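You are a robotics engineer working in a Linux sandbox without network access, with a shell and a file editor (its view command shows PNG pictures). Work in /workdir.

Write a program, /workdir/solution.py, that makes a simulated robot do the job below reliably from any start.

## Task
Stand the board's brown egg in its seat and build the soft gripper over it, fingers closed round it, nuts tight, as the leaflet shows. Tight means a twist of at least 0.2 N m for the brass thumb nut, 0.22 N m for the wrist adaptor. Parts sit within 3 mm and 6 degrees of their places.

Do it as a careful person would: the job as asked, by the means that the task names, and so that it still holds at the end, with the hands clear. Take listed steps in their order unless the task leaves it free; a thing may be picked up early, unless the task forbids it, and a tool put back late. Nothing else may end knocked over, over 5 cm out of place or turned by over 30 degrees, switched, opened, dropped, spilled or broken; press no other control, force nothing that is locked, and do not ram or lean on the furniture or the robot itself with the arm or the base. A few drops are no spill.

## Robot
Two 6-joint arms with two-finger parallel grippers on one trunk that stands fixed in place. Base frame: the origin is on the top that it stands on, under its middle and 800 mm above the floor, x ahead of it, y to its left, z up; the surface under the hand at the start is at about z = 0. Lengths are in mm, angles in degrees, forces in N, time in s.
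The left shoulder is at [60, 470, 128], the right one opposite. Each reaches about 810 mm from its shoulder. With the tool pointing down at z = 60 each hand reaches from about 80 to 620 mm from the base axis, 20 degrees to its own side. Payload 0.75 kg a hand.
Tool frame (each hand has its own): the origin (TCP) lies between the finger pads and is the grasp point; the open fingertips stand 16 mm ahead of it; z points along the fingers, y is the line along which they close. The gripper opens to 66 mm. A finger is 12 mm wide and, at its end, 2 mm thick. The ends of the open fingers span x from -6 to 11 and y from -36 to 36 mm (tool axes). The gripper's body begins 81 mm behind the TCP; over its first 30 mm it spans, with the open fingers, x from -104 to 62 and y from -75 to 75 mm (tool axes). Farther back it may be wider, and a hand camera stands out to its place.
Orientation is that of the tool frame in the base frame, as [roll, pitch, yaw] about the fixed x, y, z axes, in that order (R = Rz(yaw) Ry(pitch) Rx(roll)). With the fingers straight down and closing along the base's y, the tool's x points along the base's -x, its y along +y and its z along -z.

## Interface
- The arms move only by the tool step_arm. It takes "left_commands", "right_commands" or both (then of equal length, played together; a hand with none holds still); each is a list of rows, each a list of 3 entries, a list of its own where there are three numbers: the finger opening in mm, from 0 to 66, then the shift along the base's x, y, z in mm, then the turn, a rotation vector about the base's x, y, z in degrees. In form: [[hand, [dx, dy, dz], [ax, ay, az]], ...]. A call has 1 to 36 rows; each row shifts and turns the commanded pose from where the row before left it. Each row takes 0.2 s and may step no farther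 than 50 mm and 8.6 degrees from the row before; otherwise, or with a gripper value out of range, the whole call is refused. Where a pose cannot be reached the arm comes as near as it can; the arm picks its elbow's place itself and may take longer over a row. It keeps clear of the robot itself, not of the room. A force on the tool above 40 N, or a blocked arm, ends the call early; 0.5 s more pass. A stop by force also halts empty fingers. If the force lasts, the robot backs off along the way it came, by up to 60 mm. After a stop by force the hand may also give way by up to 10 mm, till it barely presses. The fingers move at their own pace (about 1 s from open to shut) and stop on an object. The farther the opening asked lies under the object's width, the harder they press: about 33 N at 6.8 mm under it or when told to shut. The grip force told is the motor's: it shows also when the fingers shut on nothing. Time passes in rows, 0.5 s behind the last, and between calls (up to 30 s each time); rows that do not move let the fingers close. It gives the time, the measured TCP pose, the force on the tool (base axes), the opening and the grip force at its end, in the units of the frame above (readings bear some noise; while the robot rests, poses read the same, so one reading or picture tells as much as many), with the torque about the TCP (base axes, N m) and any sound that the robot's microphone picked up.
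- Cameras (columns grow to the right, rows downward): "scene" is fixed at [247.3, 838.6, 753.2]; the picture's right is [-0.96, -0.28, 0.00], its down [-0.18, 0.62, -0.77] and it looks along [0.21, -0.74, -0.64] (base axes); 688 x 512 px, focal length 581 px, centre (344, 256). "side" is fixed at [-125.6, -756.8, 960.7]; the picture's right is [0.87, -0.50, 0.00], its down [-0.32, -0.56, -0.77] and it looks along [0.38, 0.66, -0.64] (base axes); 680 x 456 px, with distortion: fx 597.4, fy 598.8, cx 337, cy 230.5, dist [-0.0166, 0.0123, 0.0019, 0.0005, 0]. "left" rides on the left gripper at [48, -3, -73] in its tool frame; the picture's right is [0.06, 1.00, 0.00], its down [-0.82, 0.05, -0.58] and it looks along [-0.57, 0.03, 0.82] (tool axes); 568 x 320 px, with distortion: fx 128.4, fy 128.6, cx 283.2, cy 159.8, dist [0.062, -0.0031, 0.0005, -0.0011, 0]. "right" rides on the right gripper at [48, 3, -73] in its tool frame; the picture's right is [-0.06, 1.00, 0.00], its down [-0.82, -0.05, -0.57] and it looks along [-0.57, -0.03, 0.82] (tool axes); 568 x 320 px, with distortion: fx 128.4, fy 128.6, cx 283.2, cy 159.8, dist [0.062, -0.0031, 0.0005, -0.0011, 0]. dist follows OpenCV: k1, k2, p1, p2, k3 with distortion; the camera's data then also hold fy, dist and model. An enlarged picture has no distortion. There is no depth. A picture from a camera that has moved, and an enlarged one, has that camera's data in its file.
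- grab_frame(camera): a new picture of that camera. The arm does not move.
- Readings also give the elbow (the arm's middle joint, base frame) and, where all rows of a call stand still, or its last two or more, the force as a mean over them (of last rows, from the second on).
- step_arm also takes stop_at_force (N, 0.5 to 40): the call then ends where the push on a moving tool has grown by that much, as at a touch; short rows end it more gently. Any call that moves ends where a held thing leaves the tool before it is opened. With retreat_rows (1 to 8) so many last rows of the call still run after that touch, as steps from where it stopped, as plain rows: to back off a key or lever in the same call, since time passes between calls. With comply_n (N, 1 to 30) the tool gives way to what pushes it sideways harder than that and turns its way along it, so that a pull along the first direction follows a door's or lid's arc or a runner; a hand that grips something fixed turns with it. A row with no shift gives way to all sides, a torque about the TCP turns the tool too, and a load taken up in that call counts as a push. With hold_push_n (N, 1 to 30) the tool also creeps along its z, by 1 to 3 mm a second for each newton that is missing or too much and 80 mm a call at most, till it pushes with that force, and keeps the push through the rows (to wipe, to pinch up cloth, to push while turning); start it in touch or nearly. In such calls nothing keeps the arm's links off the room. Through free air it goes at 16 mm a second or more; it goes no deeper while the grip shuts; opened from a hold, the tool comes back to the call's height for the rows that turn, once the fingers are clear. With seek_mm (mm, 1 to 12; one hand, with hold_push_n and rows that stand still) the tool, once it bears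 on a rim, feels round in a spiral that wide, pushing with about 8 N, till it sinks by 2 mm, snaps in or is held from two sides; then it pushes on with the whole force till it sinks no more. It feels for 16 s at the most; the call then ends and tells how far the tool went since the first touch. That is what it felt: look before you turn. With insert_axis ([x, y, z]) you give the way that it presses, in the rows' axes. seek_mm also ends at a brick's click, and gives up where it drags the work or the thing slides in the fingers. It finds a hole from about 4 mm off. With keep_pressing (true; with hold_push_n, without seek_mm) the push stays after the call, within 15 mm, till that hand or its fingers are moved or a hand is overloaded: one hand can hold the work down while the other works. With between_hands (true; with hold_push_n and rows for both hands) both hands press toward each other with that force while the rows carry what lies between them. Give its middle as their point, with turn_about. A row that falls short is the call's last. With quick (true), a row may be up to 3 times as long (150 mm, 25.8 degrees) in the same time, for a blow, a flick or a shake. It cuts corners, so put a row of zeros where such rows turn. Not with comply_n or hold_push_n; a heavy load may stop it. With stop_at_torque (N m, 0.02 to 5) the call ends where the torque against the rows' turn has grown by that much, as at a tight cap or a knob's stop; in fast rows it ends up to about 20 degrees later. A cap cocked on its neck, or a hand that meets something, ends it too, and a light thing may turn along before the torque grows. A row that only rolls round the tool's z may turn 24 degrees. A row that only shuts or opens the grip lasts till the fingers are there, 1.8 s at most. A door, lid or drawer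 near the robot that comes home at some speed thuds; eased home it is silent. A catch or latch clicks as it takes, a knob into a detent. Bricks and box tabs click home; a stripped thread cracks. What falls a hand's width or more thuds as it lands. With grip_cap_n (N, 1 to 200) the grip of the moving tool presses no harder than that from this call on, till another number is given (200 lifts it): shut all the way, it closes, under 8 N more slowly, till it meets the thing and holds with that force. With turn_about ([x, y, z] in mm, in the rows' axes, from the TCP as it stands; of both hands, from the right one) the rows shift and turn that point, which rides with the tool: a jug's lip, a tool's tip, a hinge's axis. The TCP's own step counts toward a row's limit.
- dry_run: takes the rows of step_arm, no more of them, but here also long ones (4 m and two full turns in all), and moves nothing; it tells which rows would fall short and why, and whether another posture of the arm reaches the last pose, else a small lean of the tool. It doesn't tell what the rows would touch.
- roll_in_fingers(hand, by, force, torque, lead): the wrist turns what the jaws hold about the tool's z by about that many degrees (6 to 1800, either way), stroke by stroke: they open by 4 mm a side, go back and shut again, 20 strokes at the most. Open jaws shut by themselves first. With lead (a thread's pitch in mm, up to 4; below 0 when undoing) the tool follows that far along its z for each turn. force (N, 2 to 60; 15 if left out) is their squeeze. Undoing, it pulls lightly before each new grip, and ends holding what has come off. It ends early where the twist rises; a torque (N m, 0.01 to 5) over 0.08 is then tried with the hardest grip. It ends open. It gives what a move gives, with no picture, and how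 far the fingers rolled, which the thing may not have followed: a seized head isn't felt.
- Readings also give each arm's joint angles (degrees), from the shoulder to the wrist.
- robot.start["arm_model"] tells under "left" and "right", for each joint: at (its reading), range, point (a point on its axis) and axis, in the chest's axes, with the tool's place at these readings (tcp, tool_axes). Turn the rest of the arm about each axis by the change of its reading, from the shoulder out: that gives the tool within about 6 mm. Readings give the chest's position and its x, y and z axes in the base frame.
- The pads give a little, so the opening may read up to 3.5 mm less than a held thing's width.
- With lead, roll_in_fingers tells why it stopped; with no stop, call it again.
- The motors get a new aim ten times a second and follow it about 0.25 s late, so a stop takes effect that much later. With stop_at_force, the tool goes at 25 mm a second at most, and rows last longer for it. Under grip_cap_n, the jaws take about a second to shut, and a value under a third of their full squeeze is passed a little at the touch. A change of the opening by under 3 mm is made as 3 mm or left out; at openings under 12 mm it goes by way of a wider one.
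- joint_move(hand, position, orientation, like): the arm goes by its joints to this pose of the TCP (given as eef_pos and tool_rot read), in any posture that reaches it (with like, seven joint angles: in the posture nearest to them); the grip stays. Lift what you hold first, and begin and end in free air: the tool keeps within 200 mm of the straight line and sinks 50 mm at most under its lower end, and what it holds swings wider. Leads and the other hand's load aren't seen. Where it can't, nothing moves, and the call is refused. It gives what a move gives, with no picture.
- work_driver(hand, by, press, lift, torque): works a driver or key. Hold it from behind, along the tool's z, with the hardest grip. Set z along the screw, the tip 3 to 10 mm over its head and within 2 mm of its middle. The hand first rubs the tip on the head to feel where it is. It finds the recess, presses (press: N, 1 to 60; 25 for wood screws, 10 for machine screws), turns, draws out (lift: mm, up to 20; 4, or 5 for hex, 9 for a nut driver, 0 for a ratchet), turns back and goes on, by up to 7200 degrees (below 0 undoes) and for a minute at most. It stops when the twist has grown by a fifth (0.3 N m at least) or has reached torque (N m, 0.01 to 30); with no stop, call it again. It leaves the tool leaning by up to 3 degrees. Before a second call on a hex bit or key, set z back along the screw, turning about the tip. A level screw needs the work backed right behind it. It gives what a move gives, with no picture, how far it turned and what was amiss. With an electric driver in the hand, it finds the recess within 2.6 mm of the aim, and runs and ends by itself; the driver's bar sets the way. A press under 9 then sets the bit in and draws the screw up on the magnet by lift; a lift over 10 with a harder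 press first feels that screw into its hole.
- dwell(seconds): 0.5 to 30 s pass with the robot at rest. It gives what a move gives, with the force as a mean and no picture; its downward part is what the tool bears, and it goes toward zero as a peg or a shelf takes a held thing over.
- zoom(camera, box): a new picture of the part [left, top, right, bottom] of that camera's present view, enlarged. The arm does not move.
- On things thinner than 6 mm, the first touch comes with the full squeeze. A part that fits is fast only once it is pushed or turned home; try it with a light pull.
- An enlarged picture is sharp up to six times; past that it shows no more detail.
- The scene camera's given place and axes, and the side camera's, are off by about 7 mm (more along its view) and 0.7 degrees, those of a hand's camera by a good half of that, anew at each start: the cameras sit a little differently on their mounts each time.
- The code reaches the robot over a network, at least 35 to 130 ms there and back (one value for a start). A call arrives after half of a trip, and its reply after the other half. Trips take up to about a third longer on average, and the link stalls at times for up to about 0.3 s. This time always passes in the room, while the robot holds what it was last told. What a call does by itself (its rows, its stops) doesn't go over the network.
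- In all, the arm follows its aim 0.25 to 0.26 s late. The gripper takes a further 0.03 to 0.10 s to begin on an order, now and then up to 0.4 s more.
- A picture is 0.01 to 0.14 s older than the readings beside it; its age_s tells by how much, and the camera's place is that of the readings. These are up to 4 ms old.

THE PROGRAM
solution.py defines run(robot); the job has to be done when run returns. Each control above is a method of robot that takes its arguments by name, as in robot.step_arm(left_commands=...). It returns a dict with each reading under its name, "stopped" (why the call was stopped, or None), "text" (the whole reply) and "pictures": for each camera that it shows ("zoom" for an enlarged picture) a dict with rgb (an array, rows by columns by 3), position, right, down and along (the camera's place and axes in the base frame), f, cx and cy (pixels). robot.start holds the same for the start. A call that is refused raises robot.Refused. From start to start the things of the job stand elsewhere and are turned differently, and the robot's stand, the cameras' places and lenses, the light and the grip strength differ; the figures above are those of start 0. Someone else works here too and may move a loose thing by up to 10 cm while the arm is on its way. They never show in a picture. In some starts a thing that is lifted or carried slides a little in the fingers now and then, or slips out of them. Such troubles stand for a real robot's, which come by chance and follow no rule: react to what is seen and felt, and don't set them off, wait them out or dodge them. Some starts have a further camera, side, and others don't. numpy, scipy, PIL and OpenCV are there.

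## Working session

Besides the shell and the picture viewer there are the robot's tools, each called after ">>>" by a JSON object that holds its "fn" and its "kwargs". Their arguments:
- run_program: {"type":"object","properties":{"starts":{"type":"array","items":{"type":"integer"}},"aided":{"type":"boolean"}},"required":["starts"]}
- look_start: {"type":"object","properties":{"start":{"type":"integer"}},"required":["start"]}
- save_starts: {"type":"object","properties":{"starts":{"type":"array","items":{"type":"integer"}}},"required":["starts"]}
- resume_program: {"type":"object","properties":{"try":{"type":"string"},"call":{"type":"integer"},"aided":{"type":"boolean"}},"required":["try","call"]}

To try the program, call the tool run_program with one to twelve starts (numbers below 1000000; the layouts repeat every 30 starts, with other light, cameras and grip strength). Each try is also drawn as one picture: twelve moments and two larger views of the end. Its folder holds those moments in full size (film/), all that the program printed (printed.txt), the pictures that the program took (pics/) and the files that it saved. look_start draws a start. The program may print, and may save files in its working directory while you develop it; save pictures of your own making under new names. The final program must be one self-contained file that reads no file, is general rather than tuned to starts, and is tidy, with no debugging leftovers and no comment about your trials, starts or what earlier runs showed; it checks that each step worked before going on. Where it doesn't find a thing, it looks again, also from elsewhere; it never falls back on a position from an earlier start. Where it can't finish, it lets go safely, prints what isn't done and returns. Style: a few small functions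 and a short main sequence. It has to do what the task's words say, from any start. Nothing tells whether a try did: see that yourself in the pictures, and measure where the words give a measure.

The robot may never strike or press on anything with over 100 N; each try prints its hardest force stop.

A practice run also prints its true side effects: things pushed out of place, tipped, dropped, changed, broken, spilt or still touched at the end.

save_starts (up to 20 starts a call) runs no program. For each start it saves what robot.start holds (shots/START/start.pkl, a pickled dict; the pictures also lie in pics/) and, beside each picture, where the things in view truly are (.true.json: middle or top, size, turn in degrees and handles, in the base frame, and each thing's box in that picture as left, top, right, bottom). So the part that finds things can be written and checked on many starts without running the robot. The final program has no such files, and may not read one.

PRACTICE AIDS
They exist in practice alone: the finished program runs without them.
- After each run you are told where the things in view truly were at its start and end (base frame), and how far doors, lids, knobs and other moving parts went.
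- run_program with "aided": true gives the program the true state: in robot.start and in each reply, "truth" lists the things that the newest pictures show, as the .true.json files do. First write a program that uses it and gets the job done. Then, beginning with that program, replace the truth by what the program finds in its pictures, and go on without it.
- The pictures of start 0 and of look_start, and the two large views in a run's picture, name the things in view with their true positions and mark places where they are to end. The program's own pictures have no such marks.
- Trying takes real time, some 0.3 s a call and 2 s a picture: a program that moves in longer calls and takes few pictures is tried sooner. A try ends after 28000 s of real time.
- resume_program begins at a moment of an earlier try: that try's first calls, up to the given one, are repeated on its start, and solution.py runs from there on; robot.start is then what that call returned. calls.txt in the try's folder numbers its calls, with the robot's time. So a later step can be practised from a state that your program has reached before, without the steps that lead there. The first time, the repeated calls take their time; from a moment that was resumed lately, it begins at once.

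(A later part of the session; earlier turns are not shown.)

```bash
cd /workdir/runs; grep -h "FLIP" 059_start252/log.txt | head -12; grep -c FLIP 059*/log.txt; sed -n '/^FIT ring 1/,$p' 059_start244/log.txt | grep -v "see .* \(board\|stand\|palm\|finger\) True" | grep -v "FLIP\|  see .* ring True\|press\|enter" | cut -c1-330 | head -110
```

```text
   FLIP 596 [73.4, 51.2, 0.0, 2.1, -44.7, 112.5, -80.5]
   UNFLIP [73.4, 51.2, 0.0, 2.1, -45.5, 115.4, -82.0]
   FLIP 598 [73.9, 51.2, 0.0, 2.1, -46.0, 115.3, -81.3]
   UNFLIP [73.9, 51.3, 0.0, 2.0, -46.5, 118.2, -82.1]
   FLIP 600 [73.9, 51.4, 0.0, 2.0, -46.5, 115.7, -82.1]
   UNFLIP [73.9, 51.4, 0.0, 1.9, -46.9, 118.5, -83.3]
   FLIP 602 [74.3, 51.4, 0.0, 1.9, -47.0, 115.9, -82.2]
   UNFLIP [74.3, 51.4, 0.0, 1.9, -47.1, 118.6, -83.0]
   FLIP 604 [74.3, 51.5, 0.0, 1.9, -46.9, 115.9, -82.4]
   UNFLIP [74.3, 51.6, 0.0, 1.8, -47.5, 118.4, -83.3]
   FLIP 606 [74.3, 51.6, 0.0, 1.8, -47.0, 117.1, -83.0]
   UNFLIP [74.2, 51.6, 0.0, 1.8, -47.5, 119.9, -83.7]
059_start240/log.txt:0
059_start241/log.txt:0
059_start242/log.txt:0
059_start243/log.txt:26
059_start244/log.txt:0
059_start245/log.txt:0
059_start248/log.txt:0
059_start252/log.txt:52
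059_start255/log.txt:0
059_start259/log.txt:0
059_start264/log.txt:0
059_start266/log.txt:0
FIT ring 1
easiest calls 1350-1350 t 1664 cpu 2.3 ring [  16.9 -254.7   15.4] tilt 45 right theta 30 tilt 19 rest None
   see 1352 right stand None score 0.56 seen 71 sur 1 / score 0.55 seen 70 sur 0 step [-0.1  0.4  0.  -0.  -0.   0.4] doubt [0.4 0.5 0.4 0.1 0.1 0.2]
   see 1355 right board False score 0.64 seen 279 sur 1 / score 0.63 seen 277 sur 20 / score 0.63 seen 277 sur 13 step [ 0.1  0.3  0.3  0.2 -0.9 -0. ] doubt [1.2 1.  1.1 0.2 0.2 0.2]
    identify ['ring'] 48 evidence 9.0 score 0.83 like 0.88 at [  17.5 -260.8    4.5] tilt 1
    identify ['ring'] 48 evidence 2.7 score 0.53 like 0.71 at [  19.  -262.9    5.8] tilt 143
    identify ['ring'] 2 evidence 1.4 score 0.42 like 0.75 at [  15.1 -257.8    6.2] tilt 138
    identify ['coupling'] 48 evidence 4.4 score 0.67 like 0.75 at [  16.4 -260.3    4.1] tilt 9
    identify ['coupling'] 48 evidence 5.8 score 0.83 like 0.75 at [  17.5 -260.3    2.6] tilt 0
confirm ring calls 1350-1356 t 1676 cpu 7.2 [  16.7 -260.4    4.4] tilt 0
easiest calls 1356-1356 t 1676 cpu 1.1 ring [  16.7 -260.4    4.4] tilt 0 right theta 30 tilt 30 rest None
    pinch 1367-1368 [-1.7 -0.5  0.2  0.1 -0.1  0.4] w 13.0 q [ 45.7  20.5 105.7 -28.1  70.4 -56.7]
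pick ring calls 1356-1368 t 1694 cpu 1.3 back 50 width 13.0 off [ 0.2 -0.1  0.4 -0.3  0.1  0.2]
draw_out calls 1368-1372 t 1697 cpu 0.6 
bring calls 1372-1381 t 1712 cpu 2.0 
    holds 1381 False short 21.4 misfit 21.6 mm 0.1 deg
   see 1383 scene finger None score 0.61 seen 57 sur 3 / score 0.62 seen 54 sur 1 step [-1.3  0.4 -0.   0.1  0.2 -1.3] doubt [0.2 0.2 0.3 0.2 0.3 0.2]
   see 1383 scene ring None  step [] doubt [0.3 0.3 1.3 0.9 0.8 0.1]
   see 1396 scene ring None  step [] doubt [0.2 0.2 0.5 0.8 0.8 0.1]
   see 1409 scene ring None  step [] doubt [0.2 0.2 0.6 0.8 0.8 0.1]
    align 1381-1416 [-0.   0.4 -0.8 -0.4 -0.3 -0.5] doubt [0.4 0.2 0.3 0.8 0.8 0.3]
    holds 1431 True short 5.8 misfit 6.1 mm 1.1 deg
insert calls 1381-1431 t 1757 cpu 4.8 
release finger calls 1431-1437 t 1764 cpu 0.1 
    misfit 1.0 mm 2.1 deg [-0.1  0.2  0.9 -0.4 -2.1  0. ] doubt [0.1 0.2 0.3 0.9 0.9 0. ] stand [2.6 1.3 0.5] board [367.9  -8.1  -0. ]
    TRUTH inspect seat [-16, -16, 49] y18 t0; egg [-16, -14, 83] y164 t10; palm [-22, -5, 203] y31 t0; finger [-52, -17, 146] y-179 t0; finger [3, -48, 146] y-59 t0; finger [2, 16, 146] y61 t0; ring [4, 19, 203] y-130 t0; nut [54, -15, 190] y-160 t0; nut [-51, -77, 190] y-153 t0; nut [-52, 45, 190] y-18 t0; stand [383, -5, 110] 
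sits_right ring calls 1437-1442 t 1768 cpu 1.9 True
CHECKPOINT 1442 t 1768 wall 3505 cpu 266 {'step_arm': [1020, 2310, 1753], 'grab_frame': [113, 122, 0], 'zoom': [309, 433, 0]}
FIT ring 2
easiest calls 1442-1442 t 1768 cpu 36.0 ring [151.7 -19.2  -0.4] tilt 141 left theta 115 tilt 50 rest [115.  230.    8.1  69.3  69.3 -69.2]
    identify ['ring'] 48 evidence 6.3 score 0.74 like 0.88 at [158.  -23.2  -4.7] tilt 90
    identify ['ring'] 2 evidence 1.8 score 0.47 like 0.71 at [153.4 -19.3   0. ] tilt 69
    identify ['coupling'] 48 evidence 1.5 score 0.51 like 0.62 at [153.3 -19.8  -1.5] tilt 23
    identify ['coupling'] 48 evidence -3.7 score 0.34 like 0.23 at [143.4  -8.9  11.8] tilt 33
    identify ['coupling'] 48 evidence 1.6 score 0.52 like 0.61 at [153.2 -20.1  -2. ] tilt 23
confirm ring calls 1442-1449 t 1812 cpu 5.3 [156.6 -22.3  -5.5] tilt 91
easiest calls 1449-1449 SETBACK no hand gets at the ring
PRINT 1449 Once more: no hand gets at the ring.
    at persist > attempt > fetch > easiest
    TRUTH setback seat [-4, 2, 49] y18 t0; egg [-4, 4, 83] y164 t10; palm [-10, 13, 203] y31 t0; finger [-40, 1, 146] y-179 t0; finger [15, -30, 146] y-59 t0; finger [14, 34, 146] y61 t0; ring [16, 37, 203] y-130 t0; nut [66, 3, 190] y-160 t0; nut [-39, -59, 190] y-153 t0; nut [-40, 63, 190] y-18 t0
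    regain True board [367.8  -8.   -0. ] stand [2.9 0.8 0.5] F [array([-7.3,  4. , -0.5]), array([3.7, 1.4, 4. ])]
recover calls 1449-1455 t 1812 cpu 0.8 
    identify ['ring'] 48 evidence 5.3 score 0.80 like 0.78 at [151.7 -83.   -5. ] tilt 176
    identify ['ring'] 48 evidence 2.2 score 0.54 like 0.80 at [152.2 -80.8  -8.4] tilt 163
    identify ['ring'] 2 evidence 0.9 score 0.45 like 0.62 at [150.  -87.5  -1.2] tilt 125
    identify ['coupling'] 48 evidence 5.7 score 0.75 like 0.74 at [150.9 -88.8   1.8] tilt 36
    identify ['coupling'] 48 evidence 5.1 score 0.68 like 0.70 at [151.6 -93.9   7.8] tilt 43
    identify ['coupling'] 48 evidence 5.5 score 0.74 like 0.73 at [150.7 -87.7   0.6] tilt 36
confirm ring calls 1455-1461 SETBACK the ring is not where it was seen
PRINT 1461 Once more: the ring is not where it was seen.
    at persist > attempt > choose > confirm > confirm
    TRUTH setback seat [-4, 2, 49] y18 t0; egg [-4, 4, 83] y164 t10; palm [-10, 13, 203] y31 t0; finger [-40, 1, 146] y-179 t0; finger [15, -30, 146] y-59 t0; finger [14, 34, 146] y61 t0; ring [16, 37, 203] y-130 t0; nut [66, 3, 190] y-160 t0; nut [-39, -59, 190] y-153 t0; nut [-40, 63, 190] y-18 t0
    regain True board [368.1  -8.   -0. ] stand [2.8 0.8 0.5] F [array([ 4. , -1.7,  4. ]), array([-12.6,  -4.2,  -0.9])]
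recover calls 1461-1467 t 1848 cpu 0.7 
    identify ['ring'] 48 evidence 6.6 score 0.73 like 0.93 at [157.3 -21.1  -3. ] tilt 93
    identify ['ring'] 2 evidence 6.2 score 0.74 like 0.85 at [158.3 -23.4  -3.9] tilt 90
    identify ['coupling'] 48 evidence 1.5 score 0.48 like 0.66 at [154.5 -19.7  -0.7] tilt 24
    identify ['coupling'] 48 evidence 0.3 score 0.43 like 0.57 at [153.1 -15.    7.9] tilt 26
    identify ['coupling'] 48 evidence 1.4 score 0.49 like 0.65 at [154.  -19.8  -0.8] tilt 25
confirm ring calls 1467-1474 t 1869 cpu 6.1 [156.5 -21.3  -2.8] tilt 93
   see 1476 left stand False score 0.59 seen 75 sur 1 / score 0.59 seen 75 sur 0 step [ 0.2  0.2 -0.  -0.   0.  -0.3] doubt [0.3 0.4 0.4 0.1 0.1 0.1]
    identify ['ring'] 48 evidence 5.5 score 0.67 like 0.89 at [168.4  57.4  -1.4] tilt 89
    identify ['ring'] 2 evidence -7.4 score 0.18 like 0.00 at [157.1  78.2  -5.7] tilt 56
    identify ['coupling'] 48 evidence 6.3 score 0.77 like 0.78 at [168.8  55.3  -2.6] tilt 86
    identify ['coupling'] 48 evidence 6.3 score 0.77 like 0.78 at [168.7  55.7  -2.7] tilt 86
confirm ring calls 1474-1480 SETBACK the ring is not where it was seen
PRINT 1480 Once more: the ring is not where it was seen.
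    at persist > attempt > choose > confirm > confirm
    TRUTH setback seat [-4, 2, 49] y18 t0; egg [-4, 4, 83] y164 t10; palm [-10, 13, 203] y31 t0; finger [-40, 1, 146] y-179 t0; finger [15, -30, 146] y-59 t0; finger [14, 34, 146] y61 t0; ring [16, 37, 203] y-130 t0; nut [66, 3, 190] y-160 t0; nut [-39, -59, 190] y-153 t0; nut [-40, 63, 190] y-18 t0
    regain True board [368.  -8.  -0.] stand [2.9 0.8 0.5] F [array([ 6.9, -4.9,  0.3]), array([3.2, 1.3, 4.2])]
recover calls 1480-1486 t 1881 cpu 0.8 
    identify ['ring'] 48 evidence 7.0 score 0.79 like 0.75 at [151.1 -83.6  -3.9] tilt 3
    identify ['ring'] 48 evidence 3.8 score 0.60 like 0.88 at [152.5 -77.5  -9.6] tilt 139
    identify ['ring'] 2 evidence 4.6 score 0.60 like 0.78 at [151.6 -91.    3.3] tilt 142
    identify ['coupling'] 48 evidence 5.1 score 0.72 like 0.72 at [150.7 -90.6   2.9] tilt 38
    identify ['coupling'] 48 evidence 4.3 score 0.68 like 0.66 at [155.8 -95.2   9.2] tilt 44
    identify ['coupling'] 48 evidence 3.1 score 0.58 like 0.71 at [155.4 -89.7   4. ] tilt 38
confirm ring calls 1486-1492 t 1894 cpu 7.2 [152.5 -83.9  -4.1] tilt 0
easiest calls 1492-1492 t 1894 cpu 30.3 ring [156.5 -21.4  -2.8] tilt 93 right theta 80 tilt 21 rest [  -8.5 -251.5    7.8   35.2   85.   -35.1]
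easiest calls 1492-1492 t 1894 cpu 22.2 ring [156.5 -21.4  -2.8] tilt 93 right theta 80 tilt 21 rest None
    pinch 1513-1517 [ 0.2  1.5 -1.2  0.3  0.3 -0.1] w 14.0 q [39.2 56.7 37.1 11.7 71.3 16.5]
pick ring calls 1492-1517 t 1947 cpu 2.1 back 130 width 14.0 off [ 1.6  0.  -0.4  0.2 -0.3  0.1]
draw_out calls 1517-1525 t 1953 cpu 0.7 
bring calls 1525-1533 t 1966 cpu 1.4 
    holds 1533 False short 22.2 misfit 22.2 mm 0.6 deg
    align 1533-1555 [ 0.1  0.1  0.  -0.  -0.5 -0.3] doubt [0.1 0.1 0.1 0.6 0.7 0.1]
   STOP 1562 stopped in row 6 (right hand): the held thing left the tool; the commanded pose is now the measured one
   see 1563 right ring False score 0.38 seen 87 sur 4 / score 0.53 seen 92 sur 4 / score 0.53 seen 93 sur 1 step [ 0.9 -1.5  0.1 -9.1  0.1 -0. ] doubt [0.2 0.1 0.2 0.6 0.7 0.1]
insert calls 1533-1563 SETBACK the ring has slipped
PRINT 1563 Once more: the ring has slipped.
    at persist > attempt > insert > watch > watch > check_load
    TRUTH setback seat [-16, -16, 49] y18 t0; egg [-16, -14, 83] y164 t10; palm [-22, -5, 203] y31 t0; finger [-52, -17, 146] y-179 t0; finger [5, -52, 146] y-60 t5; ring [35, -91, 150] y-162 t169; finger [2, 16, 146] y61 t0; ring [4, 19, 203] y-130 t0; nut [54, -15, 190] y-160 t0; nut [-51, -77, 190] y-153 t0; nut [-52, 45, 190
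    regain True board [368.2  -8.3  -0.1] stand [2.8 0.9 0.6] F [array([ 3.6, -1.3,  4.2]), array([-0.2, -0.3,  0.2])]
   STOP 1573 stopped in row 1 (right hand): the held thing left the tool; the commanded pose is now the measured one
    lead 1573 right bearing [-0.   5.  -1.7 -1.7 -1.7] F [-1.3 -1.3 -1.2] q [ 68.   13.2 100.4 -86.8  56.7 -85.4]
draw_out calls 1570-1573 SETBACK the right hand met something
unload calls 1569-1573 SETBACK the right hand met something
recover calls 1563-1573 SETBACK the right hand met something
PRINT 1573 Once more: the right hand met something.
    at persist > recover > unload > draw_out > glide > lead
    TRUTH setback seat [-16, -16, 49] y18 t0; egg [-16, -15, 83] y164 t10; palm [-22, -5, 203] y31 t0; finger [-52, -17, 146] y-180 t0; finger [4, -50, 146] y-61 t0; finger [2, 16, 146] y61 t0; ring [4, 19, 203] y-130 t0; nut [54, -15, 190] y-160 t0; nut [-51, -77, 190] y-153 t0; nut [-52, 44, 190] y-18 t0; stand [383, -5, 110] 
    regain True board [368.2  -8.3  -0.1] stand [2.8 0.9 0.6] F [array([ 3.6, -1.3,  4.2]), array([-1.3, -1.3, -1.2])]
unload calls 1579-1580 t 1998 cpu 0.0 
recover calls 1573-1580 t 1998 cpu 0.8 
   see 1586 right board False score 0.68 seen 472 sur 18 step [-0.4  0.1 -0.   0.   0.1  0.2] doubt [0.2 0.2 0.2 0.  0.1 0.1]
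   see 1588 right board False score 0.68 seen 475 sur 24 step [-0.2  0.1 -0.   0.   0.   0.2] doubt [0.1 0.1 0.2 0.  0.  0. ]
look_round calls 1580-1594 t 2012 cpu 3.9 manifold [ -85.7 -168.2    5.9] tilt 0; egg [-65.5 360.6  15.2] tilt 89; adaptor [ -99.1 -235.2   19.3] tilt 0; coupling [168.8  55.5  -2.7] tilt 86; ring [152.5 -83.6  -4.2] tilt 0; ring [ 71.7 -93.    7.8] tilt 85
    identify ['ring'] 48 evidence 6.5 score 0.73 like 0.85 at [ 71.2 -90.9   6.5] tilt 88
    identify ['ring'] 2 evidence 6.4 score 0.73 like 0.84 at [ 71.  -90.8   5.3] tilt 92
    identify ['coupling'] 48 evidence 2.2 score 0.49 like 0.73 at [ 72.4 -91.7   6.1] tilt 37
```

```bash
cd /workdir/runs; sed -n '/^FIT ring 1/,$p' 059_start255/log.txt | grep -v "see .* \(board\|stand\|palm\|finger\) True" | grep -v "FLIP\|  see .* ring True\|press\|enter" | cut -c1-330 | head -90; grep -n "look_round" 059_start255/log.txt | head -2 | cut -c1-900
```

```text
FIT ring 1
easiest calls 1312-1312 t 1654 cpu 3.2 ring [180.3 145.7  -3. ] tilt 92 left theta 100 tilt 10 rest None
    identify ['ring'] 48 evidence 4.1 score 0.62 like 0.68 at [178.6 144.3   0.2] tilt 90
    identify ['ring'] 48 evidence -1.9 score 0.36 like 0.35 at [186.9 135.1  -8.2] tilt 59
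    identify ['ring'] 2 evidence 4.3 score 0.63 like 0.68 at [178.6 144.    0.5] tilt 90
    identify ['coupling'] 48 evidence 5.5 score 0.70 like 0.60 at [178.9 146.   -1.5] tilt 86
    identify ['coupling'] 48 evidence 5.4 score 0.69 like 0.60 at [178.5 145.7  -1.1] tilt 87
confirm ring calls 1312-1319 SETBACK the ring is not where it was seen
PRINT 1319 Once more: the ring is not where it was seen.
    at persist > attempt > choose > confirm > confirm
    TRUTH setback seat [-2, -1, 49] y21 t0; egg [-2, 0, 83] y-159 t6; palm [-9, -12, 203] y144 t0; finger [19, 28, 146] y56 t0; finger [13, -35, 146] y-64 t0; finger [-38, 2, 146] y175 t0; nut [-30, 64, 190] y-117 t0; nut [68, -8, 190] y162 t0; nut [-43, -57, 190] y-82 t0
    regain True board [334.   45.3  -5.3] stand [ 1.7  0.2 -0.5] F [array([-4. ,  5.8, -0.6]), array([3.1, 1. , 4.8])]
recover calls 1319-1325 t 1670 cpu 0.8 
    identify ['ring'] 48 evidence 5.2 score 0.82 like 0.56 at [-114.1   54.9  -17.1] tilt 177
    identify ['ring'] 2 evidence 5.2 score 0.82 like 0.56 at [-114.    54.8  -17.3] tilt 2
    identify ['coupling'] 48 evidence 0.8 score 0.59 like 0.35 at [-112.6   53.5  -16.1] tilt 77
    identify ['coupling'] 48 evidence 3.5 score 0.77 like 0.50 at [-109.7   54.2  -22.2] tilt 36
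confirm ring calls 1325-1331 t 1685 cpu 5.2 [-113.3   54.3  -16.7] tilt 180
   see 1334 right stand None score 0.28 seen 11 sur 0 step [ 0.  0.  0.  0.  0. -0.] doubt [0.3 0.3 0.3 0.1 0.1 0.1]
    identify ['ring'] 48 evidence 8.3 score 0.86 like 0.88 at [ 194.3 -107.8   -6.9] tilt 180
    identify ['ring'] 2 evidence 2.5 score 0.46 like 0.87 at [ 195.1 -106.5   -8.9] tilt 44
    identify ['coupling'] 48 evidence 5.7 score 0.85 like 0.68 at [ 193.9 -108.3   -7.7] tilt 0
    identify ['coupling'] 48 evidence 5.6 score 0.85 like 0.68 at [ 194.  -108.1   -8.3] tilt 0
confirm ring calls 1331-1338 t 1702 cpu 4.0 [ 194.5 -107.6   -6.8] tilt 180
   see 1343 right board False score 0.65 seen 252 sur 10 / score 0.66 seen 252 sur 9 / score 0.65 seen 252 sur 7 step [ 2.6  1.9  3.7  0.5  0.2 -0.3] doubt [1.1 1.  1.3 0.2 0.1 0.2]
    identify ['ring'] 48 evidence 8.7 score 0.83 like 0.83 at [  52.9 -262.3    4.5] tilt 180
    identify ['ring'] 48 evidence 3.8 score 0.59 like 0.72 at [  58.3 -263.9    2.9] tilt 53
    identify ['ring'] 2 evidence 8.5 score 0.83 like 0.81 at [  52.7 -262.5    4.5] tilt 0
    identify ['coupling'] 48 evidence 5.4 score 0.85 like 0.62 at [  53.2 -262.     2.4] tilt 1
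    identify ['coupling'] 48 evidence 5.4 score 0.85 like 0.62 at [  53.2 -262.     2.4] tilt 1
confirm ring calls 1338-1344 t 1717 cpu 6.0 [  54.2 -261.5    4.7] tilt 180
easiest calls 1344-1344 t 1717 cpu 3.1 ring [  54.2 -261.5    4.7] tilt 180 right theta 140 tilt 40 rest None
easiest calls 1344-1344 t 1717 cpu 1.1 ring [  54.2 -261.5    4.7] tilt 180 right theta 140 tilt 40 rest None
    pinch 1355-1357 [ 2.3 -0.9  0.8  0.   0.5  0.3] w 12.3 q [ 59.1  22.9 106.3 -44.6  70.8 127.2]
pick ring calls 1344-1357 t 1738 cpu 1.3 back 50 width 12.3 off [ 1.1 -0.  -2.  -0.1  0.5 -0.2]
draw_out calls 1357-1361 t 1741 cpu 0.6 
bring calls 1361-1369 t 1750 cpu 1.5 
    holds 1369 False short 22.4 misfit 22.5 mm 0.6 deg
   see 1371 scene ring None  step [] doubt [1.1 0.2 0.5 0.8 0.9 0.1]
   see 1377 scene ring None  step [] doubt [0.4 0.2 0.3 0.7 0.9 0.1]
    align 1369-1378 [-0.   0.5  0.4 -0.1  1.2  0.7] doubt [0.2 0.2 0.2 0.7 0.8 0.1]
    holds 1395 False short -1.6 misfit 4.7 mm 0.3 deg
    holds 1400 False short 21.9 misfit 22.0 mm 2.1 deg
   see 1402 scene ring None  step [] doubt [0.5 0.4 0.5 0.7 0.9 0.1]
   see 1415 scene ring None  step [] doubt [0.4 0.2 0.3 0.7 0.9 0.1]
   see 1423 scene ring None  step [] doubt [0.3 0.2 0.3 0.7 0.9 0.1]
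    align 1400-1432 [ 0.2 -0.1 -0.5 -0.  -0.5  0.2] doubt [0.2 0.2 0.2 0.7 0.8 0.1]
   see 1444 right palm False score 0.55 seen 75 sur 1 / score 0.56 seen 75 sur 0 step [ 0.6  0.2 -0.1 -0.1  0.   0.1] doubt [0.9 0.9 0.9 0.2 0.2 0.4]
    holds 1444 True short -0.6 misfit 0.8 mm 0.7 deg
insert calls 1369-1444 t 1823 cpu 8.6 
release finger calls 1444-1450 t 1831 cpu 0.1 
    misfit 0.5 mm 1.5 deg [ 0.3 -0.4 -0.  -0.7  1.3 -0. ] doubt [1.3 0.2 0.7 1.4 1.4 0.1] stand [ 2.5 -0.1 -0.6] board [334.5  47.   -5.5]
    TRUTH inspect seat [-17, -15, 49] y21 t0; egg [-18, -14, 83] y-159 t6; palm [-25, -26, 203] y144 t0; finger [4, 14, 146] y55 t0; ring [6, 17, 203] y-147 t0; finger [-3, -49, 146] y-64 t0; finger [-54, -12, 146] y175 t0; nut [-46, 50, 190] y-117 t0; nut [52, -22, 190] y162 t0; nut [-59, -71, 190] y-82 t0; stand [350, 43, 110]
sits_right ring calls 1450-1452 t 1831 cpu 1.4 True
CHECKPOINT 1452 t 1831 wall 3498 cpu 287 {'step_arm': [1025, 2380, 1817], 'grab_frame': [132, 134, 0], 'zoom': [295, 329, 0]}
FIT ring 2
easiest calls 1452-1452 t 1831 cpu 1.8 ring [ 194.8 -108.4   -6.8] tilt 180 right theta 150 tilt 30 rest None
easiest calls 1452-1452 t 1831 cpu 0.8 ring [ 194.8 -108.4   -6.8] tilt 180 right theta 150 tilt 30 rest None
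   see 1455 right stand False score 0.54 seen 63 sur 2 / score 0.54 seen 63 sur 1 step [-2.1 -0.3  0.3  0.   0.   0.2] doubt [1.  1.  0.8 0.2 0.2 0.7]
    pinch 1463-1466 [-1.6  0.3 -0.5  1.1  0.1  1. ] w 12.5 q [30.7 49.8 54.9 29.7 69.4 96.7]
pick ring calls 1452-1466 t 1852 cpu 2.3 back 50 width 12.5 off [-1.3  0.4 -0.2  1.4 -0.4 -0.4]
draw_out calls 1466-1470 t 1855 cpu 0.6 
bring calls 1470-1480 t 1872 cpu 1.6 
    holds 1480 False short 22.6 misfit 22.7 mm 0.7 deg
   see 1482 scene ring None  step [] doubt [0.3 0.2 1.2 0.8 0.9 0.1]
   see 1488 scene ring None  step [] doubt [0.2 0.2 0.4 0.8 0.8 0.1]
    align 1480-1489 [-0.3 -0.2  0.8 -0.7 -1.2  0.3] doubt [0.2 0.2 0.2 0.7 0.8 0.1]
   see 1508 right finger False score 0.48 seen 77 sur 3 / score 0.59 seen 78 sur 5 step [-0.2 -1.1  0.8 -1.2 -0.3  0.6] doubt [0.2 0.2 0.4 0.2 0.2 0.2]
    holds 1508 True short -3.6 misfit 4.0 mm 2.6 deg
insert calls 1480-1508 t 1902 cpu 3.2 
release finger calls 1508-1514 t 1908 cpu 0.1 
    misfit 0.9 mm 2.3 deg [-0.4  0.2 -0.8  2.3  0.5  0. ] doubt [0.2 0.2 0.3 1.  1.  0. ] stand [ 1.9 -0.8  0.5] board [334.6  46.2  -5.4]
    TRUTH inspect seat [-17, -14, 49] y21 t0; egg [-18, -14, 83] y-159 t6; palm [-25, -25, 203] y144 t0; finger [4, 14, 146] y55 t0; ring [6, 17, 203] y-147 t0; finger [-2, -48, 146] y-65 t0; finger [-54, -11, 146] y175 t0; ring [-1, -51, 203] y-74 t0; nut [-46, 50, 190] y-117 t0; nut [52, -22, 190] y162 t0; nut [-59, -71, 190] 
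sits_right ring calls 1514-1519 t 1913 cpu 2.3 True
CHECKPOINT 1519 t 1913 wall 3652 cpu 299 {'step_arm': [1072, 2480, 1899], 'grab_frame': [138, 138, 0], 'zoom': [309, 341, 0]}
FIT ring 3
easiest calls 1519-1519 SETBACK no hand gets at the ring
PRINT 1519 Once more: no hand gets at the ring.
    at persist > attempt > fetch > easiest
    TRUTH setback seat [-17, -14, 49] y21 t0; egg [-18, -14, 83] y-159 t6; palm [-25, -25, 203] y144 t0; finger [4, 14, 146] y55 t0; ring [6, 17, 203] y-147 t0; finger [-2, -48, 146] y-65 t0; finger [-54, -11, 146] y175 t0; ring [-1, -51, 203] y-74 t0; nut [-46, 50, 190] y-117 t0; nut [52, -22, 190] y162 t0; nut [-59, -71, 190] 
    regain True board [334.1  45.5  -5.4] stand [ 2.2  0.1 -0.5] F [array([ 0.9, -0.4, -2.8]), array([4.3, 5.7, 3.4])]
recover calls 1519-1525 t 1913 cpu 0.8 
   see 1527 right stand False score 0.60 seen 49 sur 1 / score 0.63 seen 30 sur 5 step [ 3.3  4.6  0.1  0.  -0.   0.4] doubt [0.3 0.5 0.4 0.1 0.1 0.2]
    identify ['ring'] 48 evidence 3.8 score 0.81 like 0.46 at [-113.4   53.1  -18.7] tilt 177
    identify ['ring'] 48 evidence -0.9 score 0.38 like 0.50 at [-119.8   50.1  -15.2] tilt 53
    identify ['ring'] 2 evidence 3.8 score 0.80 like 0.45 at [-113.3   53.   -18.9] tilt 3
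    identify ['coupling'] 48 evidence 1.8 score 0.67 like 0.46 at [-111.1   55.4  -19.9] tilt 46
    identify ['coupling'] 48 evidence -4.7 score 0.34 like 0.12 at [-115.    44.3    4.7] tilt 25
    identify ['coupling'] 48 evidence 2.9 score 0.74 like 0.49 at [-113.    53.7  -19.9] tilt 38
confirm ring calls 1525-1531 t 1956 cpu 7.4 [-113.1   54.2  -17.7] tilt 180
1:look_round calls 2-36 t 64 cpu 46.9 palm [131.8 232.4   6.8] tilt 0; manifold [-129.6 -237.    -0.7] tilt 27; egg [-80.  258.   31.1] tilt 4; egg [-61.5 356.8  18.7] tilt 82; seat [ -9.1 268.6  14.9] tilt 5; adaptor [-111.   -18.9   17.9] tilt 2; coupling [  53.  -262.9    4.2] tilt 2; nut [-154.1  176.   -14.1] tilt 178; nut [-35.8 146.9   8.4] tilt 2; nut [154.7 -76.4   1.4] tilt 129; ring [-135.    60.7  -17.8] tilt 28; ring [165.  124.9  -1.6] tilt 92; ring [ 153.3 -134.1   -6. ] tilt 43
```

```bash
cd /workdir/runs; sed -n '/^FIT ring 3/,$p' 059_start244/log.txt | grep -v "see .* \(board\|stand\|palm\|finger\) True" | grep -v "FLIP\|  see .* ring True\|press\|enter" | cut -c1-430 | head -50; grep -n "BEHIND_RACK" ../src/*.py; sed -n '/^RACK_SLOTS/,/^STATION/p' ../src/b_shapes.py | head -70
```

```text
FIT ring 3
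easiest calls 1708-1708 SETBACK no hand gets at the ring
PRINT 1708 Once more: no hand gets at the ring.
    at persist > attempt > fetch > easiest
    TRUTH setback seat [-16, -16, 49] y18 t0; egg [-16, -15, 83] y164 t11; palm [-22, -6, 203] y31 t0; finger [-52, -17, 146] y-180 t0; finger [6, -53, 146] y-61 t0; ring [7, -56, 203] y-38 t180; finger [2, 16, 146] y61 t0; ring [4, 19, 203] y-130 t0; nut [54, -15, 190] y-160 t0; nut [-50, -77, 190] y-153 t0; nut [-52, 44, 190] y-18 t0; stand [383, -5, 110] y-89 t0
    regain True board [368.4  -8.2  -0.1] stand [2.7 0.5 0.6] F [array([ 3.6, -1.3,  4.2]), array([-5.6, -8.8, -4.3])]
recover calls 1708-1714 t 2170 cpu 0.7 
confirm ring calls 1714-1714 SETBACK no camera gets near enough
PRINT 1714 Once more: no camera gets near enough.
    at persist > attempt > choose > confirm > confirm > examine
    TRUTH setback seat [-16, -16, 49] y18 t0; egg [-16, -15, 83] y164 t11; palm [-22, -6, 203] y31 t0; finger [-52, -17, 146] y-180 t0; finger [6, -53, 146] y-61 t0; ring [7, -56, 203] y-38 t180; finger [2, 16, 146] y61 t0; ring [4, 19, 203] y-130 t0; nut [54, -15, 190] y-160 t0; nut [-50, -77, 190] y-153 t0; nut [-52, 44, 190] y-18 t0; stand [383, -5, 110] y-89 t0
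    regain True board [368.4  -8.2  -0.1] stand [2.7 0.6 0.6] F [array([ 3.6, -1.3,  4.2]), array([-5.6, -8.8, -4.3])]
recover calls 1714-1720 t 2170 cpu 0.7 
   see 1723 right board False score 0.67 seen 486 sur 17 step [ 0.6  0.4 -0.5  0.  -0.1 -0.1] doubt [0.2 0.2 0.3 0.1 0.1 0.1]
   see 1726 right board False score 0.63 seen 474 sur 2 step [ 1.3  0.8  0.2  0.  -0.  -0.1] doubt [1.4 1.4 0.4 0.1 0.1 0.3]
   see 1729 right board False score 0.74 seen 429 sur 27 step [-1.1 -0.1  0.6  0.1  0.1  0.3] doubt [0.3 0.2 0.4 0.1 0.1 0.1]
   see 1731 right board False score 0.63 seen 263 sur 1 / score 0.64 seen 240 sur 24 / score 0.64 seen 240 sur 14 step [ 3.  -0.9  2.7 -0.   0.8  0.5] doubt [1.5 1.2 1.1 0.1 0.2 0.2]
   see 1732 right board False score 0.54 seen 393 sur 18 step [-0.7  1.1  0.2 -0.   0.   0.2] doubt [0.4 0.5 0.5 0.1 0.1 0.1]
   see 1735 right board False score 0.63 seen 540 sur 12 step [-0.6 -0.6 -0.1 -0.1  0.   0.2] doubt [0.3 0.3 0.5 0.1 0.1 0.1]
   see 1738 right board False score 0.70 seen 561 sur 21 step [-1.2 -0.2 -0.2 -0.1  0.2  0.2] doubt [0.4 0.3 0.4 0.1 0.1 0.1]
look_round calls 1720-1738 t 2216 cpu 5.4 manifold [ -85.7 -168.2    5.9] tilt 0; egg [-66.6 361.5  15.1] tilt 89; adaptor [ -99.1 -235.2   19.3] tilt 0; coupling [168.6  57.   -2.8] tilt 86
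   see 1764 right board False score 0.62 seen 313 sur 9 step [-1.1 -0.3 -0.4 -0.1  0.   0.1] doubt [0.4 0.3 0.4 0.1 0.1 0.1]
   see 1766 right board False score 0.63 seen 307 sur 1 / score 0.63 seen 304 sur 1 / score 0.64 seen 304 sur 1 step [ 0.7 -1.1 -0.1 -0.2  0.2 -0.1] doubt [1.5 1.1 1.3 0.1 0.2 0.2]
   see 1767 right board False score 0.65 seen 313 sur 6 step [ 0.1 -0.1  0.5 -0.  -0.   0.1] doubt [0.4 0.6 0.6 0.1 0.1 0.1]
   see 1770 right board False score 0.65 seen 432 sur 23 step [-0.7  0.1  0.3 -0.   0.   0.1] doubt [0.2 0.3 0.3 0.  0.1 0.1]
look_round calls 1738-1776 t 2275 cpu 11.5 manifold [ -85.7 -168.2    5.9] tilt 0; egg [-65.2 361.1  14.4] tilt 89; adaptor [ -99.1 -235.2   19.3] tilt 0; coupling [169.2  56.1  -2.9] tilt 86
PRINT 1776 Once more: no ring is to be seen.
    at persist > attempt > choose > loose_parts
    TRUTH setback seat [-3, 2, 49] y18 t0; egg [-3, 3, 83] y164 t11; palm [-9, 12, 203] y31 t0; finger [-39, 1, 146] y-180 t0; finger [19, -35, 146] y-61 t0; ring [20, -38, 203] y-38 t180; finger [15, 34, 146] y61 t0; ring [17, 37, 203] y-130 t0; nut [67, 3, 190] y-160 t0; nut [-37, -59, 190] y-153 t0; nut [-39, 62, 190] y-18 t0
    regain True board [368.   -8.2  -0. ] stand [2.7 1.  0.7] F [array([ 3.8, -1.4,  3.4]), array([-1.5, -0.6, -3.4])]
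recover calls 1776-1782 t 2275 cpu 0.8 
   see 1788 right board False score 0.63 seen 474 sur 7 step [ 1.8  0.9  0.4  0.1 -0.3 -0. ] doubt [1.4 1.5 0.7 0.1 0.1 0.3]
   see 1791 right board False score 0.70 seen 565 sur 12 step [-1.1 -0.5  1.   0.   0.2  0.3] doubt [0.6 0.3 0.6 0.1 0.1 0.1]
   see 1793 right board False score 0.63 seen 262 sur 6 / score 0.65 seen 240 sur 30 / score 0.65 seen 239 sur 12 step [ 2.8 -4.1  2.9 -0.1  0.7  0.6] doubt [1.6 1.2 1.2 0.2 0.2 0.2]
   see 1794 right board False score 0.58 seen 394 sur 13 step [-1.3 -1.   1.2  0.   0.1  0.3] doubt [0.7 0.6 0.6 0.1 0.1 0.1]
   see 1797 right board False score 0.63 seen 536 sur 12 step [-0.5 -0.7  0.9  0.  -0.   0.2] doubt [0.4 0.3 0.5 0.1 0.1 0.1]
look_round calls 1782-1797 t 2299 cpu 6.2 manifold [ -85.7 -168.2    5.9] tilt 0; egg [-67.2 358.1  14. ] tilt 89; adaptor [ -99.1 -235.2   19.3] tilt 0; coupling [168.4  53.8  -2.7] tilt 86
   see 1799 right board False score 0.61 seen 307 sur 6 / score 0.64 seen 308 sur 4 / score 0.64 seen 308 sur 2 step [ 0.4 -3.7 -0.  -0.2  0.3  0.1] doubt [1.5 1.1 1.4 0.1 0.2 0.2]
   see 1800 right board False score 0.65 seen 305 sur 13 step [-0.2 -1.7  0.2 -0.1  0.1  0.2] doubt [0.6 0.7 0.7 0.1 0.1 0.1]
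   see 1812 right board False score 0.72 seen 201 sur 30 step [-1.1 -0.   0.1 -0.   0.1  0.1] doubt [0.2 0.2 0.3 0.1 0.1 0.1]
   see 1818 right board False score 0.70 seen 592 sur 65 step [-1.8 -0.1 -0.2  0.1 -0.   0.3] doubt [0.3 0.3 0.3 0.  0.1 0.1]
look_round calls 1797-1834 t 2354 cpu 11.7 manifold [ -85.7 -168.2    5.9] tilt 0; egg [-65.2 359.5  13.9] tilt 89; adaptor [ -99.1 -235.2   19.3] tilt 0; coupling [169.4  54.6  -3.2] tilt 86
PRINT 1834 Once more: no ring is to be seen.
    at persist > attempt > choose > loose_parts
    TRUTH setback seat [-3, 2, 49] y18 t0; egg [-3, 3, 83] y164 t11; palm [-9, 12, 203] y31 t0; finger [-39, 1, 146] y-180 t0; finger [19, -35, 146] y-61 t0; ring [20, -38, 203] y-38 t180; finger [15, 34, 146] y61 t0; ring [17, 37, 203] y-130 t0; nut [67, 3, 190] y-160 t0; nut [-37, -59, 190] y-153 t0; nut [-39, 62, 190] y-18 t0
    regain True board [368.   -7.4  -0.1] stand [2.8 0.4 0.6] F [array([-4.9,  4.1, -4.7]), array([3.2, 1.2, 4.5])]
recover calls 1834-1840 t 2354 cpu 0.9 
   see 1855 right board False score 0.66 seen 335 sur 23 / score 0.66 seen 336 sur 10 / score 0.66 seen 336 sur 6 step [ 3.   3.6  3.4  0.3 -0.2  0. ] doubt [1.5 0.9 1.1 0.1 0.2 0.2]
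look_round calls 1840-1856 t 2380 cpu 5.0 manifold [ -85.7 -168.2    5.9] tilt 0; egg [-65.3 359.9  14.2] tilt 89; adaptor [ -99.1 -235.2   19.3] tilt 0; coupling [169.1  54.8  -2.8] tilt 86
   see 1868 right board False score 0.73 seen 411 sur 29 step [ 0.2  0.5  0.7  0.1  0.1 -0. ] doubt [0.2 0.2 0.2 0.  0.  0. ]
../src/b_shapes.py:157:SPARE_EGG, BEHIND_RACK = (-61, 358), rect(124, 190, -290, -60)
../src/j_job.py:44:    if cell.mishaps % 2 and not cell.drawn and within(BEHIND_RACK, places).all():
RACK_SLOTS = [(100, y) for y in (-256, -200, -144)]
SPARE_EGG, BEHIND_RACK = (-61, 358), rect(124, 190, -290, -60)
BOARD_EDGE, MAT_EDGE, EGG_REST = rect(-115, 144.5, -300, 300), rect(-122, 298, -307, 404), (-80.3, 258)


def add_board(shape):
    """The board with its rack and egg rest. The origin lies on the board, under the middle of the stand."""
    shape.plate(BOARD_EDGE, -8, 0).plate(rect(120, 126, -285, -115), 0, 122, 'metal')
    shape.circle(23, 14, (1, 1), EGG_REST).hole(19, 14, 1, EGG_REST)
    for a in range(0, 360, 60):
        shape.block(np.r_[arc(23, a, a + 60), arc(21, a, a + 60, step=60)] + EGG_REST, 0, 14, 'metal')
    ends = [-285] + [y + side for _, y in RACK_SLOTS for side in (-11.25, 11.25)] + [-115]
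    for a, b in zip(ends[::2], ends[1::2]):
        shape.plate(rect(74, 120, a, b), 116, 122, 'metal')
    return shape


def add_stand(shape):
    foot = np.vstack([arc(18, 0, 345, post, 15) for post in POSTS] + [arc(56, 0, 345, step=15)])
    shape.plate(foot[ConvexHull(foot).vertices], 0, 12, 'metal').pin(4.8, 12, 22, 'metal')
    for post in POSTS:
        shape.rod(8, 12, 152, 'metal', post).pin(4, 152, 174, 'metal', post)
    return shape


def egg_shape():
    a = np.linspace(.01, np.pi - .01, 120)
    up = -np.cos(a)
    profile = np.c_[21.5 * np.sin(a) * (1 - .09 * up - .02 * up * up), 28.5 * (1 + up)]
    return Ovoid(9).lathe(profile, 'shell', rims=()).done()


def palm_shape():
    shape, tine = Shape(1.5), np.array([(32, -16), (56, -16), (56, -10.5), (52, -6.5), (28.8, -6.5)])
    fork = turned(np.vstack([tine, tine[::-1] * (1, -1)]), 60)
    shape.rim(thrice(np.vstack([arc(12, -90, 90, (70, 0), 20), arc(35.8, 19.6, 33.4), fork,
                                arc(35.8, 86.6, 100.4)])), 0, 8).block(arc(28.8), 0, 8, 'white')
    for a, post in zip((0, 120, 240), POSTS):
        shape.block(turned([*arc(12, -90, 90, (70, 0), 45), (0, 12), (0, -12)], a), 0, 8, 'white')
        shape.hole(4.6, 8, 1, post)
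        for side in (1, -1):
            shape.block(turned(np.r_[tine[1:4], [(15, -6.5), (15, -16)]] * (1, side), a + 60), 0, 8, 'white')
    return shape.rod(9, 8, 32, 'white').pin(4, 32, 58).done(6)


def manifold_shape():
    shape = Shape(1.5).block(arc(22), 0, 12, 'white').hole(4.8, 12, 1)
    shape.rim(thrice(np.vstack([arc(11, -90, 90, (40, 0), 20), arc(22, 30, 90, step=15)])), 0, 12)
    for a in (0, 120, 240):
        shape.block(turned([*arc(11, -90, 90, (40, 0), 45), (0, 11), (0, -11)], a), 0, 12, 'white')
        shape.hole(5.1, 12, 1, turned((40, 0), a))
    return shape.done()


def finger_shape():
    """The head, barb and flange of a bellows finger. The bellows hang below and curl toward -x."""
    shape = Shape().plate(rect(-10.7, 10.7, -13.5, 13.5), 0, 16, 'white').pin(4, 16, 35, 'brass', taper=(1.5, 3))
    shape.plate(rect(-10.3, 10.3, -9.7, 9.7), -17, -9.5, 'white').block(rect(-10, 10, -6, 6), -9.5, 0)
    spine = [(0, -17), (0, -40), (-2, -63), (-6, -86), (-12, -107)]
    for ends in zip(spine, spine[1:]):
        shape.solid([(x + dx, y, z) for x, z in ends for dx in (-9, 10) for y in (-10, 10)], 'white')
    return shape.done(8)


@lru_cache(64)
def jaws_shape(opening):
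    """The two fingers of a hand in the tool frame, with the parts of the hand that its camera sees."""
    shape = Shape()
    for side in (1, -1):
        def place(*points):
```

```bash
cd /workdir; cat src/f_space.py; grep -n "joint_move" runs/059_start252/calls.txt | head -3; sed -n '/^FIT coupling/,$p' runs/059_start266/log.txt | grep -E "MEASURE|PRINT|stand_up|TRUTH end" | cut -c1-250; for s in 240 241 242 245 248 259 264 266; do grep -E "TRUTH end" runs/059_start$s/log.txt | tail -2 | tr ';' '\n' | grep -v " t0" | tr '\n' ';'; grep MEASURE runs/059_start$s/log.txt | tail -1; done
```

```text
# ------------------------------------------------------------------------------------------- free space

FAR = 25.0
SURROUNDINGS = Shape().block(rect(-900, 900, -1200, 1200), -200, -23)
SURROUNDINGS = SURROUNDINGS.block(rect(-250, 300, 420, 1000), -30, 70).block(rect(420, 800, -500, 700), -30, 300)
SURROUNDINGS = SURROUNDINGS.block(rect(-150, 300, -900, -420), -30, 30).done()
CEILING = Shape().block(rect(-320, 320, -420, 420), -30, 48).done()
TRUNK = Shape(9).rod(60, 0, 70, 'black').rod(35, 70, 700, 'black')
TRUNK = TRUNK.rod(110, 0, 90, 'black', (60, 470)).rod(110, 0, 90, 'black', (60, -470)).done()
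SHOULDERS = Shape().block(arc(104, at=(60, 470)), 0, 200).block(arc(104, at=(60, -470)), 0, 200).done()


class Obstacles:
    """The convex solids of some placed shapes."""

    def __init__(self, bodies):
        self.solids = []
        for shape, T in bodies:
            for corners, faces in zip(shape.corners, shape.faces):
                corners = move(T, corners)
                self.solids.append((corners.min(0) - FAR, corners.max(0) + FAR, (faces @ inv(T)).astype('f')))

    def clearance(self, centres, radii):
        """The least gap of each set of spheres, up to FAR."""
        order = np.argsort((centres[..., 2] - radii).ravel())
        points, radii = centres.reshape(-1, 3)[order].astype('f'), np.resize(radii, order.shape)[order].astype('f')
        (x, y, z), gaps = points.T.copy(), np.full(len(points), FAR)
        bottoms = z - radii
        for low, high, planes in self.solids:
            k = np.searchsorted(bottoms, high[2])
            near = np.flatnonzero((abs(x[:k] - (low[0] + high[0]) / 2) < (high[0] - low[0]) / 2 + radii[:k])
                                  & (abs(y[:k] - (low[1] + high[1]) / 2) < (high[1] - low[1]) / 2 + radii[:k]))
            if len(near):
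                depth = (planes[:, :3] @ points[near].T + planes[:, 3:]).max(0)
                gaps[near] = np.minimum(gaps[near], depth - radii[near])
        gaps[order] = gaps.copy()
        return gaps.reshape(centres.shape[:-1]).min(-1, initial=FAR)


def effort(a, b):
    """About the seconds that an arm needs between two sets of joint angles."""
    return norm((a - b) / (25, 30, 40, 45, 40, 45), axis=-1)


def escape(arm, q, clearance, need, rng):
    """Joint angles in short steps from q into the open, each step to the roomiest pose nearby."""
    path, room = [q], clearance(q[None])[0]
    while len(path) < 20 and (room < need).any():
        steps = unit(rng.normal(size=(160, 2, 3))) * rng.uniform((5, 0), (11, 3.5), (160, 2))[..., None]
        tools = arm.tool(path[-1]) @ pivot(-60 * Z, untwist(steps.reshape(-1, 6)))
        q = arm.joints(tools)
        rooms = clearance(q)
        worth = 2 * np.minimum(rooms[:, 0], 4) + .5 * np.minimum(rooms[:, 0], 22) + .3 * tools[:, 2, 3]
        best = np.argmax(worth + 2 * np.minimum(leeway(q), 3) + 3 * np.minimum(q[:, 2] - 22, 0))
        path.append(q[best])
        room = rooms[best]


def find_route(arm, goal, clearance, rng, margin=18):
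    """Waypoints to the goal that keep clear by the margin, or by what the two ends allow. None if there are none.

    The clearance is twofold: from what is known to be there, and from the layer in which loose things lie.
    """
    ends = np.array([arm.q, goal])
    tools, spare = arm.tool(ends), np.minimum(clearance(ends), margin) - 1.5

    def free(a, b):
        q = np.linspace(a, b, int(effort(a, b) * 16) + 3)
        away = norm(arm.tool(q)[:, None, :3, 3] - tools[:, :3, 3], axis=-1, keepdims=True)
        return (clearance(q) >= np.minimum((spare + away * (.12, .45)).min(1), margin)).all()

    if free(*ends):
        return ends[1:]
    raised = arm.joints(np.r_[combine(along(Z, [40, 90, 160]), tools), combine(tools, along(Z, [-40, -90]))])
    for count in (60, 240):
        between = ends[0] + rng.uniform(-.1, 1.1, (count, 6)) * (ends[1] - ends[0])
        nodes = np.r_[raised, between + rng.normal((0, -12, -5, 0, 0, 0), (10, 14, 16, 15, 15, 15), (count, 6))]
        nodes = nodes[leeway(nodes) > 0]
        nodes = np.r_[ends, nodes[clearance(nodes).min(1) > 0]]
        costs, checked = effort(nodes[:, None], nodes) + .3, set()
        while len(checked) < 3 * count:
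            total, before = dijkstra(costs, indices=1, return_predecessors=True)
            if np.isinf(total[0]):
                break
            path = [0]
            while path[-1] != 1:
                path.append(before[path[-1]])
            for edge in zip(path, path[1:]):
                if edge not in checked and not free(*nodes[list(edge)]):
                    costs[edge] = costs[edge[::-1]] = np.inf
                checked.add(edge)
            if np.isfinite(costs[path[:-1], path[1:]]).all():
                return nodes[path[1:]]


597:597 722.9 s joint_move
599:599 725.9 s joint_move
601:601 728.8 s joint_move
MEASURE True sure True est 12.2 dir -143 true 12 doubt [0.5 0.6 0.1 1.1 1.  0.2] took 24
stand_up egg calls 2066-2103 t 2560 cpu 1.3 
MEASURE True sure True est 5.7 dir 169 true 5 doubt [0.5 0.7 0.1 1.3 0.9 0.1] took 37
stand_up egg calls 2129-2173 t 2643 cpu 7.7 
MEASURE True sure True est 5.2 dir 142 true 5 doubt [0.5 0.6 0.1 1.2 0.9 0.1] took 36
stand_up egg calls 2199-2234 t 2714 cpu 1.3 
PRINT 2234 Once more: the egg takes long to stand up.
MEASURE False sure True est 0.7 dir 75 true 1 doubt [0.9 0.9 0.2 1.8 1.8 0. ] took 27
    TRUTH end seat [7, -3, 49] y-128 t0; egg [8, -2, 83] y-123 t1; palm [2, -15, 203] y155 t0; finger [28, -33, 146] y-56 t0; ring [30, -36, 203] y174 t0; finger [-29, -6, 146] y-176 t0; ring [-32, -6, 203] y-160 t0; finger [24, 30, 146] y66 t0; ring
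    TRUTH end seat [7, -3, 49] y-128 t0; egg [8, -2, 83] y-123 t1; palm [2, -15, 203] y155 t0; finger [28, -33, 146] y-56 t0; ring [30, -36, 203] y174 t0; finger [-29, -6, 146] y-176 t0; ring [-32, -6, 203] y-160 t0; finger [24, 30, 146] y66 t0; ring
 egg [0, 4, 83] y-146 t1; coupling [1, 4, 266] y21 t1; egg [0, 4, 83] y-146 t1; coupling [1, 4, 266] y21 t1;MEASURE False sure True est 1.1 dir -89 true 1 doubt [0.7 0.7 0.2 1.3 1.4 0. ] took 38
 coupling [-2, 1, 266] y130 t3; coupling [-2, 1, 266] y130 t3;MEASURE False sure True est 1.0 dir -160 true 0 doubt [0.7 0.7 0.2 1.3 1.4 0. ] took 44
 egg [1, 1, 83] y-135 t3; coupling [2, 2, 267] y109 t3; egg [1, 1, 83] y-135 t3; coupling [2, 2, 267] y109 t3;MEASURE False sure True est 2.7 dir 170 true 3 doubt [0.5 0.5 0.1 1.  1.  0. ] took 33
 egg [-3, 2, 83] y53 t2; coupling [-3, 2, 266] y109 t3; egg [-3, 2, 83] y53 t2; coupling [-3, 2, 266] y109 t3;MEASURE False sure True est 1.5 dir 149 true 2 doubt [0.8 0.7 0.2 1.3 1.5 0. ] took 30
 egg [1, 0, 83] y24 t1; coupling [1, 0, 266] y-145 t1; egg [1, 0, 83] y24 t1; coupling [1, 0, 266] y-145 t1;MEASURE False sure True est 1.8 dir -80 true 1 doubt [0.6 0.6 0.1 1.1 1.1 0. ] took 56
 egg [2, 0, 83] y-151 t3; coupling [1, 1, 266] y113 t1; egg [2, 0, 83] y-151 t3; coupling [1, 1, 266] y113 t1;MEASURE False sure True est 2.4 dir -11 true 3 doubt [0.5 0.6 0.1 1.1 1.  0.1] took 40
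 egg [0, 0, 83] y71 t1; coupling [0, 0, 266] y34 t1; egg [0, 0, 83] y71 t1; coupling [0, 0, 266] y34 t1;MEASURE False sure True est 0.8 dir -114 true 1 doubt [0.7 0.7 0.2 1.5 1.4 0. ] took 38
 egg [8, -2, 83] y-123 t1; coupling [8, -3, 266] y-66 t1; egg [8, -2, 83] y-123 t1; coupling [8, -3, 266] y-66 t1;MEASURE False sure True est 0.7 dir 75 true 1 doubt [0.9 0.9 0.2 1.8 1.8 0. ] took 27
```

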